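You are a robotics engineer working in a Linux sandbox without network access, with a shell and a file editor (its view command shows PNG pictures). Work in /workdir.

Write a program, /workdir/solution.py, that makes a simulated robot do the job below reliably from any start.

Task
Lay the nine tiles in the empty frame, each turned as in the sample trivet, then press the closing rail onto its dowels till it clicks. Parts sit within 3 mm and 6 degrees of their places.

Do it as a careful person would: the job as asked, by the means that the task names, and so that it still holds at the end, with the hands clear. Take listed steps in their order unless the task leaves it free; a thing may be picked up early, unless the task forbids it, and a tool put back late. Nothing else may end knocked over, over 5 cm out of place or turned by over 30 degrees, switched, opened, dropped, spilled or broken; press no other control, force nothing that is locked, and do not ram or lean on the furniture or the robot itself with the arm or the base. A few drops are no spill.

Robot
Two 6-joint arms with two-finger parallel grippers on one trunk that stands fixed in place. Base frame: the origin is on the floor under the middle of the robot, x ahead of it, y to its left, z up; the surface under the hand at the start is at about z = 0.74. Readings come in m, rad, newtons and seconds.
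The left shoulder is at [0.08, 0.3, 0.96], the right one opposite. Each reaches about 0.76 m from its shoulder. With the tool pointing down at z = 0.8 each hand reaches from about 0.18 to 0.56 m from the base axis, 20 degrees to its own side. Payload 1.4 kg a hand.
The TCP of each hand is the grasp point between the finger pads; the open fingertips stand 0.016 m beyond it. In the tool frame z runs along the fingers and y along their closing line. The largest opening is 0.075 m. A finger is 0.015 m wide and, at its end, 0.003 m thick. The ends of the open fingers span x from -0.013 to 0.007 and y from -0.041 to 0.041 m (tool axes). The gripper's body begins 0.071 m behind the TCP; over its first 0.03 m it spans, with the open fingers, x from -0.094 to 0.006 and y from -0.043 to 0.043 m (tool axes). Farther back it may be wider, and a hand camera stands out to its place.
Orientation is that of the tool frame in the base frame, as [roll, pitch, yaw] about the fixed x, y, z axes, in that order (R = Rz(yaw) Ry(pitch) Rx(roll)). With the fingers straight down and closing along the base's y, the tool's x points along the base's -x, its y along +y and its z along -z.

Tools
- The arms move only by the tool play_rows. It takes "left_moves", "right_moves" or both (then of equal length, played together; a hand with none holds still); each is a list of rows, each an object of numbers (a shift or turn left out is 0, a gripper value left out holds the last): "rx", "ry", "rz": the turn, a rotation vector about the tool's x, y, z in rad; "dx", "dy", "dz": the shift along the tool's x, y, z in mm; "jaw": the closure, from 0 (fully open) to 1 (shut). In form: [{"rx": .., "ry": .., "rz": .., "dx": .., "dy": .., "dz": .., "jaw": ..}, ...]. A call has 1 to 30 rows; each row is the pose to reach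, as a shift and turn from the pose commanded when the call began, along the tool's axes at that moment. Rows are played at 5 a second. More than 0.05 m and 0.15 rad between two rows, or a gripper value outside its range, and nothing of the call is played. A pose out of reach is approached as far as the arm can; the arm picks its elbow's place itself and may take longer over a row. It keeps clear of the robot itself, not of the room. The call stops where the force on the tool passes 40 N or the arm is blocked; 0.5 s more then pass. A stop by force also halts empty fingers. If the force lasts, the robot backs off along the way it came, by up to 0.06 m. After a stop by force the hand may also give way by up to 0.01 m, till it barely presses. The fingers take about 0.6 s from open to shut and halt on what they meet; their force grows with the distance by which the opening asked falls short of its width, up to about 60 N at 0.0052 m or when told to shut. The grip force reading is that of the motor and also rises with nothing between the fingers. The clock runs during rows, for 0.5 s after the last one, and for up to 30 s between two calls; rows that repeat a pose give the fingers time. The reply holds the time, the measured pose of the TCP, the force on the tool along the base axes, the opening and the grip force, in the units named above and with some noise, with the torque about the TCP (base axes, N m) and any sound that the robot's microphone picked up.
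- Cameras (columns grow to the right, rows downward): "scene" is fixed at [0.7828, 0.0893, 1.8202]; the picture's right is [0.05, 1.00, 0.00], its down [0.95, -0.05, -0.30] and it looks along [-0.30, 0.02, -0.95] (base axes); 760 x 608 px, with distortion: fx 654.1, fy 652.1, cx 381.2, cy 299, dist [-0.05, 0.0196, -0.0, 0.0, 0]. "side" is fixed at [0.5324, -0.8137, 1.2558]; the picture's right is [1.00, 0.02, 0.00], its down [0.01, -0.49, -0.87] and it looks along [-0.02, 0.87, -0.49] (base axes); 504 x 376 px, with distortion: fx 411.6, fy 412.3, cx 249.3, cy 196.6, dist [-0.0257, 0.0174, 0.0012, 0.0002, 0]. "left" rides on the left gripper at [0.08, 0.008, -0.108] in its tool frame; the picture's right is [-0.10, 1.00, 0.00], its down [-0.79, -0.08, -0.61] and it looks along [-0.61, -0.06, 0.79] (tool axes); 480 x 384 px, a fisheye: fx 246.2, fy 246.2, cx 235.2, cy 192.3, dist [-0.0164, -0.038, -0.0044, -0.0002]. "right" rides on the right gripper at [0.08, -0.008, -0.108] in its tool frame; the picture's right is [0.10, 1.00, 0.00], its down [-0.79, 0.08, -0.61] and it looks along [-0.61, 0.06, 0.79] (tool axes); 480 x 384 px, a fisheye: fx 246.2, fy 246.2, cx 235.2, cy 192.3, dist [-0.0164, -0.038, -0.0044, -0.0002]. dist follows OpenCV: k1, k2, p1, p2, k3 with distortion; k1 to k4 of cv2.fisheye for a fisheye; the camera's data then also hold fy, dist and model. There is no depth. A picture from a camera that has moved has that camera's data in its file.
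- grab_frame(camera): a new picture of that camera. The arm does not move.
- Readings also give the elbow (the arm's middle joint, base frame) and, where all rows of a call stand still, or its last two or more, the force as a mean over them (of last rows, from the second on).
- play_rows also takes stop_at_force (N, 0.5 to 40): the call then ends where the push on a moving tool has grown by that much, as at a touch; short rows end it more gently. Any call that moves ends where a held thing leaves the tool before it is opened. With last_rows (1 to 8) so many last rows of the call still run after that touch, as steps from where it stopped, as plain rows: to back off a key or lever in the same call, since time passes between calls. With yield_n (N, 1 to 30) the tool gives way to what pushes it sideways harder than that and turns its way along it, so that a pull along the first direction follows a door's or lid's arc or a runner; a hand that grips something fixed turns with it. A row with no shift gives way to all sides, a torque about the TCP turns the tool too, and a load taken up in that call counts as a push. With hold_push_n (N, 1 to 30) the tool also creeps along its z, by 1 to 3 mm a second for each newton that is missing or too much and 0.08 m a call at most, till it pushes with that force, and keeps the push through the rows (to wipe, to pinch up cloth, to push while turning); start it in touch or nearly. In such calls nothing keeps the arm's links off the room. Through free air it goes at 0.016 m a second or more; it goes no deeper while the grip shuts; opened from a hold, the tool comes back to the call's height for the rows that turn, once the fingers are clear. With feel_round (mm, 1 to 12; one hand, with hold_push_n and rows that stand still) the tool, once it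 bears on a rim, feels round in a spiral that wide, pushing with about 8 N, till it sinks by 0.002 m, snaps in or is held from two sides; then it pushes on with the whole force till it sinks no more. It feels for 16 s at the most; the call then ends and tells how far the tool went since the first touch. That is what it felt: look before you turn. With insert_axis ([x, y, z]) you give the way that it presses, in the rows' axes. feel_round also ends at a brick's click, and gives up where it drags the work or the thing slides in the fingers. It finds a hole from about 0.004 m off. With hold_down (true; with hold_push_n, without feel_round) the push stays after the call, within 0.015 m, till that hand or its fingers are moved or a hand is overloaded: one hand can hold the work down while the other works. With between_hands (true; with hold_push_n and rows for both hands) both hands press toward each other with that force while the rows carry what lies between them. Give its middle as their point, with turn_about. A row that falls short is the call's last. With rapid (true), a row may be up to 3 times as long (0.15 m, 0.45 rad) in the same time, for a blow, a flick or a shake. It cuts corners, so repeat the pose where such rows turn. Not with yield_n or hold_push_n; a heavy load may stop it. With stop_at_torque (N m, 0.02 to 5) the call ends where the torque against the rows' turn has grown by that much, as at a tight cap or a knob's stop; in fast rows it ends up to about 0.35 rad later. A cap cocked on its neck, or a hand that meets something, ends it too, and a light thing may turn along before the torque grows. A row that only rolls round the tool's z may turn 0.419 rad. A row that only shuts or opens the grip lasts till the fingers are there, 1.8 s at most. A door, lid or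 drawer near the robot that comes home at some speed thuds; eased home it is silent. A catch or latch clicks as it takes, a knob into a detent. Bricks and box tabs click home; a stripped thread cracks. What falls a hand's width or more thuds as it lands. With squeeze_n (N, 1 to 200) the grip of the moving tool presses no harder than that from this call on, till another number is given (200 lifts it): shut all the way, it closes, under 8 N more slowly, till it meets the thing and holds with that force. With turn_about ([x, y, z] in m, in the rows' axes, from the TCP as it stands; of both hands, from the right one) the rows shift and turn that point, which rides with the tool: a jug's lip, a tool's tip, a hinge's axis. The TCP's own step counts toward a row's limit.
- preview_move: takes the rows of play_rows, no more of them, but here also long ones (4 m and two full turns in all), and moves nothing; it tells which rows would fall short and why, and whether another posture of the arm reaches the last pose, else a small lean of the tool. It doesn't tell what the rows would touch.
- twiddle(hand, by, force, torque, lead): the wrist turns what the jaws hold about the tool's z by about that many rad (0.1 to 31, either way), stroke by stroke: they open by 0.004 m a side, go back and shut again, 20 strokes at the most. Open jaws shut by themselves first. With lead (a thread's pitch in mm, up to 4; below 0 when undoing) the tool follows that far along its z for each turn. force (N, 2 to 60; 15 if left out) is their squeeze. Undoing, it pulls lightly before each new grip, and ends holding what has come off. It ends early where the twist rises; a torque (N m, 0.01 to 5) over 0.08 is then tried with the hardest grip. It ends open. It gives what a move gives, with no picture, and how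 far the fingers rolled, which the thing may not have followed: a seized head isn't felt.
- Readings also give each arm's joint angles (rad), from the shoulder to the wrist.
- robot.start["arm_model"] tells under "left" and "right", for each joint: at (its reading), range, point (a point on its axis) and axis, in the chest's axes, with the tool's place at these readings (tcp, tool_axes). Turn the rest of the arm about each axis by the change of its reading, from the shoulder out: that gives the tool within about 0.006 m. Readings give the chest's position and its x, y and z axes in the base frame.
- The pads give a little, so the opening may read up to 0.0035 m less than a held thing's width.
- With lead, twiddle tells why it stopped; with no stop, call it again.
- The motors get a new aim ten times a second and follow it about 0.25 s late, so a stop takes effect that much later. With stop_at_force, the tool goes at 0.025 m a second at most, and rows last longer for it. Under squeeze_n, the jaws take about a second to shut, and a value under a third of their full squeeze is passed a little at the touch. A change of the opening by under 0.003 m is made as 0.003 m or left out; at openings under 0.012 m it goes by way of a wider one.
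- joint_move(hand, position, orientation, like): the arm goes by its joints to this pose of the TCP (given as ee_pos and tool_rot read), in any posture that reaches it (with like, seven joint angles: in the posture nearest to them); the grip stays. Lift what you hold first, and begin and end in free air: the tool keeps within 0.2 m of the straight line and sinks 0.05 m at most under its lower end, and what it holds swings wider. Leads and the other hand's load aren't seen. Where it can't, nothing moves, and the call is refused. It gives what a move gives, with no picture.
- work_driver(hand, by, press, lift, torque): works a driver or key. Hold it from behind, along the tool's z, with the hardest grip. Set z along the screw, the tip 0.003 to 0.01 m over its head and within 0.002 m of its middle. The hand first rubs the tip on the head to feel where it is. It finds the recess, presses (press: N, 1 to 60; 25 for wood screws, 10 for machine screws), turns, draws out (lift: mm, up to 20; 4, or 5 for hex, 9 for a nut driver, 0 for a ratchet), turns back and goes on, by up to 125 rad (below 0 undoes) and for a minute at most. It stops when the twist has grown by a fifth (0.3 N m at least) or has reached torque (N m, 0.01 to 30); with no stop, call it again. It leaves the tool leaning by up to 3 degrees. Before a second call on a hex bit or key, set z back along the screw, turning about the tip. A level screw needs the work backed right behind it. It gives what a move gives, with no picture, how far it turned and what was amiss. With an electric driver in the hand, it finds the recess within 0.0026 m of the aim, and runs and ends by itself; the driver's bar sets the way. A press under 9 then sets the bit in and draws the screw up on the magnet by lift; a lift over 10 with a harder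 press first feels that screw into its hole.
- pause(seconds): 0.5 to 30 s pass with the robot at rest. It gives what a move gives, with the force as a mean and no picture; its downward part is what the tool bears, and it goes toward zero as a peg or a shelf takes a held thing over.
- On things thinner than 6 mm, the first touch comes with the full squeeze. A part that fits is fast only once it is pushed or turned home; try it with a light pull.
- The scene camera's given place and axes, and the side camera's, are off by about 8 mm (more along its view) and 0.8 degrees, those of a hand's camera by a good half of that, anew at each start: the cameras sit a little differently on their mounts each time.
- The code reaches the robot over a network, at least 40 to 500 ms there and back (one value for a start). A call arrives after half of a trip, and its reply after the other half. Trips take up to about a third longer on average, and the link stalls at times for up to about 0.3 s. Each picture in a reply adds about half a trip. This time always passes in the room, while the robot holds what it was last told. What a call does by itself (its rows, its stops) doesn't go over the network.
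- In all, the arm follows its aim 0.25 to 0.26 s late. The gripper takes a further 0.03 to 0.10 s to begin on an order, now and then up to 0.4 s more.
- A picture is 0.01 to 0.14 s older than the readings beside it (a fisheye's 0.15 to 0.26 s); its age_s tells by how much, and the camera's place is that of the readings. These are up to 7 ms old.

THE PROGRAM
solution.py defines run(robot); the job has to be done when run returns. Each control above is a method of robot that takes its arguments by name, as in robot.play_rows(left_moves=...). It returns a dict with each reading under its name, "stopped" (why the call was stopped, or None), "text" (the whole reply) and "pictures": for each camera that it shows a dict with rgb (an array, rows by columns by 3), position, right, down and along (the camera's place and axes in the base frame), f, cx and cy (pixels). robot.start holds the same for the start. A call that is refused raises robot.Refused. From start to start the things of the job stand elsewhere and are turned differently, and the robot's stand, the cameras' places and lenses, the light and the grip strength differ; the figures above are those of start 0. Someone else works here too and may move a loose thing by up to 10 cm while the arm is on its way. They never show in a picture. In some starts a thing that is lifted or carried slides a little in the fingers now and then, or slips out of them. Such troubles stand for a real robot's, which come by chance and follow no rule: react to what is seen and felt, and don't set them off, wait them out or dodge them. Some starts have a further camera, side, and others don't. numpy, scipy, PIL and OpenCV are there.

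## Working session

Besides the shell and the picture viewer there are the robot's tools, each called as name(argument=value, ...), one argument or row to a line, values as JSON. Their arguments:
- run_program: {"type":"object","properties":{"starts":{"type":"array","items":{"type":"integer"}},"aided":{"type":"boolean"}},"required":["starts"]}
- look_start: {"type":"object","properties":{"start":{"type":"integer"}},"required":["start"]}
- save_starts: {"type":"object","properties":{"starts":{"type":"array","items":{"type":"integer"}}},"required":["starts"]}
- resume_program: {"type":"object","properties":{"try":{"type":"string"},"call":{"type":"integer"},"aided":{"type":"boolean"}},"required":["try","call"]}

Start 0 reads:
t: 0.0
left_ee_pos: [0.3549, 0.3113, 0.9588]
left_tool_rot: [3.129, 0.014, 3.127]
left_wrist_force: [-0.4, -0.4, -0.3]
left_ft_torque: [0.03, -0.02, 0.02]
left_finger_gap: 0.0751
left_grip_force: 0.0
left_joint angles: [-0.026, 0.244, 0.0, 1.634, 1.25, 1.581, -0.038]
left_elbow: [0.1439, 0.3021, 1.216]
right_ee_pos: [0.2728, 0.0024, 0.9596]
right_tool_rot: [3.124, 0.002, -3.136]
right_wrist_force: [-0.1, -0.6, -0.3]
right_ft_torque: [0.02, 0.01, -0.01]
right_finger_gap: 0.0751
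right_grip_force: 0.2
right_joint angles: [0.862, 0.476, 0.0, 1.312, 1.339, 1.562, 0.857]
right_elbow: [0.1521, -0.193, 1.195]
chest position: [-0.0, 0.0, 0.96]
chest axes: [[1.0, -0.0004, 0.0], [0.0004, 1.0, 0.0], [0.0, 0.0, 1.0]]
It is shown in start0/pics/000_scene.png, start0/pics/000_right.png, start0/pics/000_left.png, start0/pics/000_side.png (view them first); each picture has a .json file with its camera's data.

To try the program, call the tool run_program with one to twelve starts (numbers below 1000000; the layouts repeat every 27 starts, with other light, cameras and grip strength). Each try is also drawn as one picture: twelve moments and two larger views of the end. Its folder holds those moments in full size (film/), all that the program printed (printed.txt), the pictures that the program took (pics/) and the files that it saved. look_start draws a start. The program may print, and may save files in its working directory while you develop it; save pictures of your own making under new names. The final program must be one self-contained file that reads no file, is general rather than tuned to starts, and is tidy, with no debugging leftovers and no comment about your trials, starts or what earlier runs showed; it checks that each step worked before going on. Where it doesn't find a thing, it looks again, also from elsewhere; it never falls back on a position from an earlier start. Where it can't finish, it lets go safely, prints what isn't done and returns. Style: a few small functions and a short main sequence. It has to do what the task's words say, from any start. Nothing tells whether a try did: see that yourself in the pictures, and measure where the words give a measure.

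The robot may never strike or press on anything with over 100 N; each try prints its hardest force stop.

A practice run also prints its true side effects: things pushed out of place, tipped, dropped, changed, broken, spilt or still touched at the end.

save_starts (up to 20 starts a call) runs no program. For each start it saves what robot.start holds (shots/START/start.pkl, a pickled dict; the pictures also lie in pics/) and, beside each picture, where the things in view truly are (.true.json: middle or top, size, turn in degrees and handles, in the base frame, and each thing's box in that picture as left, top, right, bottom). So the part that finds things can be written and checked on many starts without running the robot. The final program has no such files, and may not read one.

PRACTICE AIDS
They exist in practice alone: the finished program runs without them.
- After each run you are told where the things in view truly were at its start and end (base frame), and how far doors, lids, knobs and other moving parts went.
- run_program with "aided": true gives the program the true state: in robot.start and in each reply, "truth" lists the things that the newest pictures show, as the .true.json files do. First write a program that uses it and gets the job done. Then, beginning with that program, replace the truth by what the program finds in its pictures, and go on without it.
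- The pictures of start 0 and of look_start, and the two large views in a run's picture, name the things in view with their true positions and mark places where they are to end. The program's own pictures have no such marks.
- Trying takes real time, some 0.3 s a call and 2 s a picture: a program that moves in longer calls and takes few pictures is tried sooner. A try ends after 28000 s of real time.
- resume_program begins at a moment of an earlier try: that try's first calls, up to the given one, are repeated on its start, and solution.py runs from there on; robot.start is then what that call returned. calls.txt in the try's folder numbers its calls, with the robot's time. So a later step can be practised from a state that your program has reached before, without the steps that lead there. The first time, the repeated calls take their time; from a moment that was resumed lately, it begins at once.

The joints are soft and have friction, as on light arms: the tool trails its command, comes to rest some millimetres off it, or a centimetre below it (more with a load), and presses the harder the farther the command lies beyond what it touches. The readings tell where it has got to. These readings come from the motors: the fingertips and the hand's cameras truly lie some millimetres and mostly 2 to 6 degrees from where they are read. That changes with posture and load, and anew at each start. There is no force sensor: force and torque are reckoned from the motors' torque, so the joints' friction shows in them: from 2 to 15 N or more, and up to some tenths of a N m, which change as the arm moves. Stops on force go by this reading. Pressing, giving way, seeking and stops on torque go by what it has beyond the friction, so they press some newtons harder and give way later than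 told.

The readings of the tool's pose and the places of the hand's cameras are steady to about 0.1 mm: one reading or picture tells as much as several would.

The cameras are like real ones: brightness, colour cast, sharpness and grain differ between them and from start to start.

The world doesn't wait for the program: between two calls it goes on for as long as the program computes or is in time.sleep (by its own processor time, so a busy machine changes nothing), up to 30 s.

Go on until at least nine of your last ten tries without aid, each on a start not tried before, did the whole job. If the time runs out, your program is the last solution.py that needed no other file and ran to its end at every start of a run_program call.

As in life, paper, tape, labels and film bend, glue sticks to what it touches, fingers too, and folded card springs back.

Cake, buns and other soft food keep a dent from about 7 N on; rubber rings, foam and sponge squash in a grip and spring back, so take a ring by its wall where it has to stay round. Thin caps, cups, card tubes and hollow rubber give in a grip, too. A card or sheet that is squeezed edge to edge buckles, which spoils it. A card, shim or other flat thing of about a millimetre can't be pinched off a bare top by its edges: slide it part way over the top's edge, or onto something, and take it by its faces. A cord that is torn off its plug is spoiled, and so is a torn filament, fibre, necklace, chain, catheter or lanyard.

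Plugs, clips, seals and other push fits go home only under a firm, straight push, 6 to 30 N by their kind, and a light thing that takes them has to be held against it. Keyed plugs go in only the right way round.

```bash
cd /workdir; ls -laR . | head -60; for f in start0/pics/*.json; do echo $f; cat $f; echo; done; nproc; python3 -c "import cv2, scipy, numpy; print(cv2.__version__, scipy.__version__, numpy.__version__)"
```

```text
.:
total 16
drwxr-xr-x  4 agent agent 4096 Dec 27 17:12 .
drwxr-xr-x 22 root  root  4096 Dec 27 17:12 ..
drwxr-xr-x  2 agent agent 4096 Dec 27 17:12 pics
drwxr-xr-x  3 agent agent 4096 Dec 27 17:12 start0

./pics:
total 8
drwxr-xr-x 2 agent agent 4096 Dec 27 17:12 .
drwxr-xr-x 4 agent agent 4096 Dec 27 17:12 ..

./start0:
total 12
drwxr-xr-x 3 agent agent 4096 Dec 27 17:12 .
drwxr-xr-x 4 agent agent 4096 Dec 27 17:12 ..
drwxr-xr-x 2 agent agent 4096 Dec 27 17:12 pics

./start0/pics:
total 1292
drwxr-xr-x 2 agent agent   4096 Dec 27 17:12 .
drwxr-xr-x 3 agent agent   4096 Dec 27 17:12 ..
-rw-r--r-- 1 agent agent    277 Jan  1  1970 000_left.json
-rw-r--r-- 1 agent agent 288965 Jan  1  1970 000_left.png
-rw-r--r-- 1 agent agent    276 Jan  1  1970 000_right.json
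-rw-r--r-- 1 agent agent 262980 Jan  1  1970 000_right.png
-rw-r--r-- 1 agent agent    268 Jan  1  1970 000_scene.json
-rw-r--r-- 1 agent agent 478159 Jan  1  1970 000_scene.png
-rw-r--r-- 1 agent agent    275 Jan  1  1970 000_side.json
-rw-r--r-- 1 agent agent 259041 Jan  1  1970 000_side.png
start0/pics/000_left.json
{"position": [0.2744, 0.3188, 1.0661], "right": [0.1111, 0.9937, 0.0144], "down": [0.7765, -0.0958, 0.6229], "along": [0.6204, -0.0581, -0.7822], "f": 246.2, "cx": 235.2, "cy": 192.3, "fy": 246.2, "dist": [-0.0164, -0.038, -0.0044, -0.0002], "model": "fisheye", "age_s": 0.223}
start0/pics/000_right.json
{"position": [0.1928, -0.0083, 1.0671], "right": [-0.1021, 0.9946, 0.018], "down": [0.7849, 0.0695, 0.6158], "along": [0.6112, 0.0771, -0.7877], "f": 246.2, "cx": 235.2, "cy": 192.3, "fy": 246.2, "dist": [-0.0164, -0.038, -0.0044, -0.0002], "model": "fisheye", "age_s": 0.203}
start0/pics/000_scene.json
{"position": [0.7828, 0.0893, 1.8202], "right": [0.0543, 0.9985, 0.0], "down": [0.9535, -0.0518, -0.2969], "along": [-0.2965, 0.0161, -0.9549], "f": 654.1, "cx": 381.2, "cy": 299.0, "fy": 652.1, "dist": [-0.05, 0.0196, -0.0, 0.0, 0], "model": "radial", "age_s": 0.121}
start0/pics/000_side.json
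{"position": [0.5324, -0.8137, 1.2558], "right": [0.9998, 0.0215, 0.0], "down": [0.0105, -0.4868, -0.8734], "along": [-0.0188, 0.8732, -0.487], "f": 411.6, "cx": 249.3, "cy": 196.6, "fy": 412.3, "dist": [-0.0257, 0.0174, 0.0012, 0.0002, 0], "model": "radial", "age_s": 0.111}
2
4.12.0 1.16.1 2.3.5
```

View /workdir/start0/pics/000_scene.png

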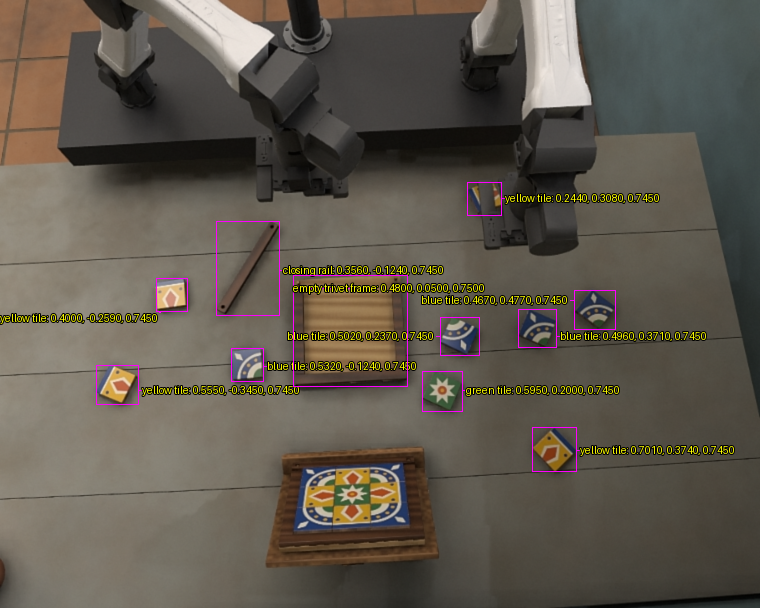

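View /workdir/start0/pics/000_right.png

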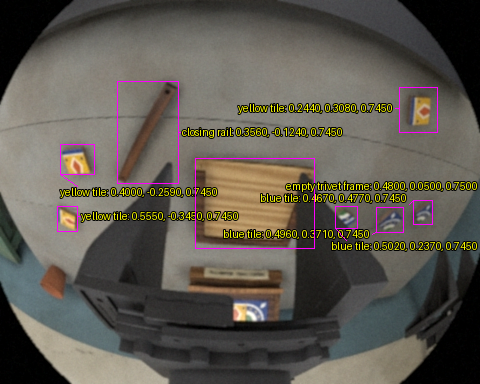

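View /workdir/start0/pics/000_left.png

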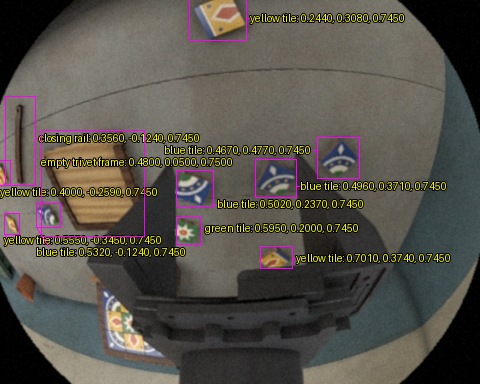

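View /workdir/start0/pics/000_side.png

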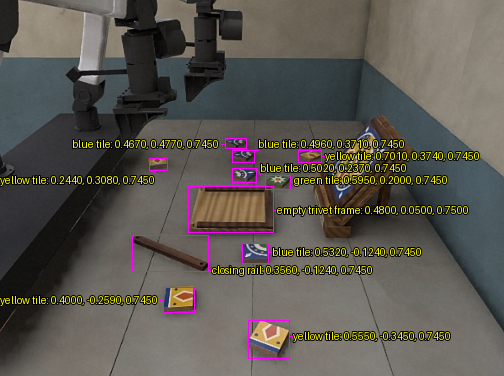

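save_starts(
  starts=[0,1,2,3,4,5,6,7,8,9,10,11,12,13],
)

```text
shots/0: start.pkl, pics/000_scene.true.json, pics/000_right.true.json, pics/000_left.true.json, pics/000_side.true.json
shots/1: start.pkl, pics/000_scene.true.json, pics/000_right.true.json, pics/000_left.true.json, pics/000_side.true.json
shots/2: start.pkl, pics/000_scene.true.json, pics/000_right.true.json, pics/000_left.true.json, pics/000_side.true.json
shots/3: start.pkl, pics/000_scene.true.json, pics/000_right.true.json, pics/000_left.true.json, pics/000_side.true.json
shots/4: start.pkl, pics/000_scene.true.json, pics/000_right.true.json, pics/000_left.true.json, pics/000_side.true.json
shots/5: start.pkl, pics/000_scene.true.json, pics/000_right.true.json, pics/000_left.true.json, pics/000_side.true.json
shots/6: start.pkl, pics/000_scene.true.json, pics/000_right.true.json, pics/000_left.true.json, pics/000_side.true.json
shots/7: start.pkl, pics/000_scene.true.json, pics/000_right.true.json, pics/000_left.true.json, pics/000_side.true.json
shots/8: start.pkl, pics/000_scene.true.json, pics/000_right.true.json, pics/000_left.true.json, pics/000_side.true.json
shots/9: start.pkl, pics/000_scene.true.json, pics/000_right.true.json, pics/000_left.true.json, pics/000_side.true.json
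shots/10: start.pkl, pics/000_scene.true.json, pics/000_right.true.json, pics/000_left.true.json, pics/000_side.true.json
shots/11: start.pkl, pics/000_scene.true.json, pics/000_right.true.json, pics/000_left.true.json, pics/000_side.true.json
shots/12: start.pkl, pics/000_scene.true.json, pics/000_right.true.json, pics/000_left.true.json, pics/000_side.true.json
shots/13: start.pkl, pics/000_scene.true.json, pics/000_right.true.json, pics/000_left.true.json, pics/000_side.true.json
```

```bash
cd /workdir; ls -R shots/0; cat shots/0/pics/000_scene.true.json; echo; python3 -c "
import pickle,numpy as np
s=pickle.load(open('shots/0/start.pkl','rb'))
for k,v in s.items():
    if k=='pictures':
        for c,p in v.items(): print(c,{a:(b.shape if hasattr(b,'shape') else b) for a,b in p.items()})
    else: print(k,repr(v))
"
```

```text
shots/0:
pics
start.pkl

shots/0/pics:
000_left.json
000_left.png
000_left.true.json
000_right.json
000_right.png
000_right.true.json
000_scene.json
000_scene.png
000_scene.true.json
000_side.json
000_side.png
000_side.true.json
{"time_s": 0.0, "things": [{"name": "green tile", "centre": [0.595, 0.2, 0.745], "size": [0.05, 0.05, 0.011], "yaw": 62.0, "tilt": 0, "foot_top_z": [0.74, 0.751], "box": [422, 371, 462, 411]}, {"name": "yellow tile", "centre": [0.4, -0.259, 0.745], "size": [0.05, 0.05, 0.011], "yaw": 96.0, "tilt": 0, "foot_top_z": [0.74, 0.751], "box": [156, 278, 187, 311]}, {"name": "blue tile", "centre": [0.496, 0.371, 0.745], "size": [0.05, 0.05, 0.011], "yaw": 152.0, "tilt": 0, "foot_top_z": [0.74, 0.751], "box": [518, 309, 556, 347]}, {"name": "yellow tile", "centre": [0.555, -0.345, 0.745], "size": [0.05, 0.05, 0.011], "yaw": 155.0, "tilt": 0, "foot_top_z": [0.74, 0.751], "box": [96, 365, 138, 404]}, {"name": "blue tile", "centre":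 [0.532, -0.124, 0.745], "size": [0.05, 0.05, 0.011], "yaw": -177.0, "tilt": 0, "foot_top_z": [0.74, 0.751], "box": [231, 348, 263, 381]}, {"name": "yellow tile", "centre": [0.701, 0.374, 0.745], "size": [0.05, 0.05, 0.011], "yaw": 39.0, "tilt": 0, "foot_top_z": [0.74, 0.751], "box": [532, 427, 576, 471]}, {"name": "blue tile", "centre": [0.467, 0.477, 0.745], "size": [0.05, 0.05, 0.011], "yaw": 137.0, "tilt": 0, "foot_top_z": [0.74, 0.751], "box": [574, 290, 615, 329]}, {"name": "yellow tile", "centre": [0.244, 0.308, 0.745], "size": [0.05, 0.05, 0.011], "yaw": -162.0, "tilt": 0, "foot_top_z": [0.74, 0.751], "box": [467, 182, 501, 215]}, {"name": "blue tile", "centre": [0.502, 0.237, 0.745], "size": [0.05, 0.05, 0.011], "yaw": -29.0, "tilt": 0, "foot_top_z": [0.74, 0.751], "box": [440, 317, 479, 355]}, {"name": "closing rail", "centre": [0.356, -0.124, 0.745], "size": [0.187, 0.017, 0.011], "yaw": 150.0, "tilt": 0, "foot_top_z": [0.74, 0.751], "box": [216, 221, 279, 315]}, {"name": "empty trivet frame", "centre": [0.48, 0.05, 0.75], "size": [0.187, 0.187, 0.02], "yaw": -90.0, "tilt": 0, "foot_top_z": [0.74, 0.76], "box": [293, 275, 407, 386]}]}
stopped None
text 't: 0.0\nleft_ee_pos: [0.3549, 0.3113, 0.9588]\nleft_tool_rot: [3.129, 0.014, 3.127]\nleft_wrist_force: [-0.4, -0.4, -0.3]\nleft_ft_torque: [0.03, -0.02, 0.02]\nleft_finger_gap: 0.0751\nleft_grip_force: 0.0\nleft_joint angles: [-0.026, 0.244, 0.0, 1.634, 1.25, 1.581, -0.038]\nleft_elbow: [0.1439, 0.3021, 1.216]\nright_ee_pos: [0.2728, 0.0024, 0.9596]\nright_tool_rot: [3.124, 0.002, -3.136]\nright_wrist_force: [-0.1, -0.6, -0.3]\nright_ft_torque: [0.02, 0.01, -0.01]\nright_finger_gap: 0.0751\nright_grip_force: 0.2\nright_joint angles: [0.862, 0.476, 0.0, 1.312, 1.339, 1.562, 0.857]\nright_elbow: [0.1521, -0.193,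 1.195]\nchest position: [-0.0, 0.0, 0.96]\nchest axes: [[1.0, -0.0004, 0.0], [0.0004, 1.0, 0.0], [0.0, 0.0, 1.0]]'
t 0.0
left_ee_pos [0.3549, 0.3113, 0.9588]
left_tool_rot [3.129, 0.014, 3.127]
left_wrist_force [-0.4, -0.4, -0.3]
left_ft_torque [0.03, -0.02, 0.02]
left_finger_gap 0.0751
left_grip_force 0.0
left_joint angles [-0.026, 0.244, 0.0, 1.634, 1.25, 1.581, -0.038]
left_elbow [0.1439, 0.3021, 1.216]
right_ee_pos [0.2728, 0.0024, 0.9596]
right_tool_rot [3.124, 0.002, -3.136]
right_wrist_force [-0.1, -0.6, -0.3]
right_ft_torque [0.02, 0.01, -0.01]
right_finger_gap 0.0751
right_grip_force 0.2
right_joint angles [0.862, 0.476, 0.0, 1.312, 1.339, 1.562, 0.857]
right_elbow [0.1521, -0.193, 1.195]
chest position [-0.0, 0.0, 0.96]
chest axes [[1.0, -0.0004, 0.0], [0.0004, 1.0, 0.0], [0.0, 0.0, 1.0]]
scene {'position': (3,), 'right': (3,), 'down': (3,), 'along': (3,), 'f': 654.1, 'cx': 381.2, 'cy': 299.0, 'fy': 652.1, 'dist': (5,), 'model': 'radial', 'age_s': 0.121, 'rgb': (608, 760, 3)}
right {'position': (3,), 'right': (3,), 'down': (3,), 'along': (3,), 'f': 246.2, 'cx': 235.2, 'cy': 192.3, 'fy': 246.2, 'dist': (4,), 'model': 'fisheye', 'age_s': 0.203, 'rgb': (384, 480, 3)}
left {'position': (3,), 'right': (3,), 'down': (3,), 'along': (3,), 'f': 246.2, 'cx': 235.2, 'cy': 192.3, 'fy': 246.2, 'dist': (4,), 'model': 'fisheye', 'age_s': 0.223, 'rgb': (384, 480, 3)}
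side {'position': (3,), 'right': (3,), 'down': (3,), 'along': (3,), 'f': 411.6, 'cx': 249.3, 'cy': 196.6, 'fy': 412.3, 'dist': (5,), 'model': 'radial', 'age_s': 0.111, 'rgb': (376, 504, 3)}
arm_model {'left': {'at': [-0.02618, 0.24365, 0.0, 1.6331, 1.25, 1.58197, -0.03927], 'range': [[-2.58309, 3.01942], [-1.53589, 2.05949], [0.0, 0.0], [0.03491, 3.05433], [-1.53589, 1.53589], [0.03491, 3.10669], [-2.05949, 2.05949]], 'point': [[0.06, 0.3, -0.0409], [0.08, 0.3005, 0.0], [0.08, 0.3005, 0.0], [0.1437, 0.3022, 0.2562], [0.3953, 0.3088, 0.2396], [0.4358, 0.3099, 0.1662], [0.3969, 0.3092, 0.1304]], 'axis': [[0.0, 0.0, -1.0], [-0.0262, 0.9997, 0.0], [0.0, 0.0, 0.0], [-0.0262, 0.9997, 0.0], [-0.0262, 0.9997, 0.0], [0.9995, 0.0262, 0.0149], [-0.0146, -0.0115, 0.9998]], 'slides': [False, False, False, False, False, False, False], 'tcp': [0.3548, 0.3113, -0.0013], 'tool_axes': [[-0.9998, 0.0129, -0.0145], [0.0128, 0.9999, 0.0117], [0.0146, 0.0115, -0.9998]]}, 'right': {'at': [0.86307, 0.477, 0.0, 1.31231, 1.33779, 1.56155, 0.85765], 'range': [[-2.58309, 3.01942], [-1.53589, 2.05949], [0.0, 0.0], [0.03491, 3.05433], [-1.53589, 1.53589], [0.03491, 3.10669], [-2.05949, 2.05949]], 'point': [[0.06, -0.3, -0.0409], [0.073, -0.2848, 0.0], [0.073, -0.2848, 0.0], [0.1518, -0.1927, 0.2345], [0.3157, -0.0011, 0.24], [0.3421, 0.0297, 0.1666], [0.3165, 0.0003, 0.1307]], 'axis': [[0.0, 0.0, 1.0], [-0.7598, 0.6502, 0.0], [0.0, 0.0, 0.0], [-0.7598, 0.6502, 0.0], [-0.7598, 0.6502, 0.0], [-0.6501, -0.7597, -0.0145], [0.0023, 0.0171, -0.9999]], 'slides': [False, False, False, False, False, False, False], 'tcp': [0.2728, 0.0023, -0.0004], 'tool_axes': [[-1.0, -0.0053, -0.0024], [-0.0054, 0.9998, 0.017], [0.0023, 0.0171, -0.9999]]}}
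```

save_starts(
  starts=[14,15,16,17,18,19,20,21,22,23,24,25,26],
)

```text
shots/14: start.pkl, pics/000_scene.true.json, pics/000_right.true.json, pics/000_left.true.json, pics/000_side.true.json
shots/15: start.pkl, pics/000_scene.true.json, pics/000_right.true.json, pics/000_left.true.json, pics/000_side.true.json
shots/16: start.pkl, pics/000_scene.true.json, pics/000_right.true.json, pics/000_left.true.json, pics/000_side.true.json
shots/17: start.pkl, pics/000_scene.true.json, pics/000_right.true.json, pics/000_left.true.json, pics/000_side.true.json
shots/18: start.pkl, pics/000_scene.true.json, pics/000_right.true.json, pics/000_left.true.json, pics/000_side.true.json
shots/19: start.pkl, pics/000_scene.true.json, pics/000_right.true.json, pics/000_left.true.json, pics/000_side.true.json
shots/20: start.pkl, pics/000_scene.true.json, pics/000_right.true.json, pics/000_left.true.json, pics/000_side.true.json
shots/21: start.pkl, pics/000_scene.true.json, pics/000_right.true.json, pics/000_left.true.json, pics/000_side.true.json
shots/22: start.pkl, pics/000_scene.true.json, pics/000_right.true.json, pics/000_left.true.json, pics/000_side.true.json
shots/23: start.pkl, pics/000_scene.true.json, pics/000_right.true.json, pics/000_left.true.json, pics/000_side.true.json
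shots/24: start.pkl, pics/000_scene.true.json, pics/000_right.true.json, pics/000_left.true.json, pics/000_side.true.json
shots/25: start.pkl, pics/000_scene.true.json, pics/000_right.true.json, pics/000_left.true.json, pics/000_side.true.json
shots/26: start.pkl, pics/000_scene.true.json, pics/000_right.true.json, pics/000_left.true.json, pics/000_side.true.json
```

```bash
cd /workdir; cat > mont.py <<'E'
import sys,pickle,cv2,numpy as np
ims=[pickle.load(open(f'shots/{s}/start.pkl','rb'))['pictures']['scene']['rgb'] for s in sys.argv[2:]]
ims=[cv2.resize(i,(760,608)) for i in ims]
while len(ims)%2: ims.append(ims[0]*0)
m=np.vstack([np.hstack(ims[i:i+2]) for i in range(0,len(ims),2)])
cv2.imwrite(sys.argv[1],m[:,:,::-1])
E
mkdir -p v; python3 mont.py v/m1.png 0 1 2 3; python3 mont.py v/m2.png 4 5 6 7; python3 mont.py v/m3.png 8 9 10 11
```

```text
(no output)
```

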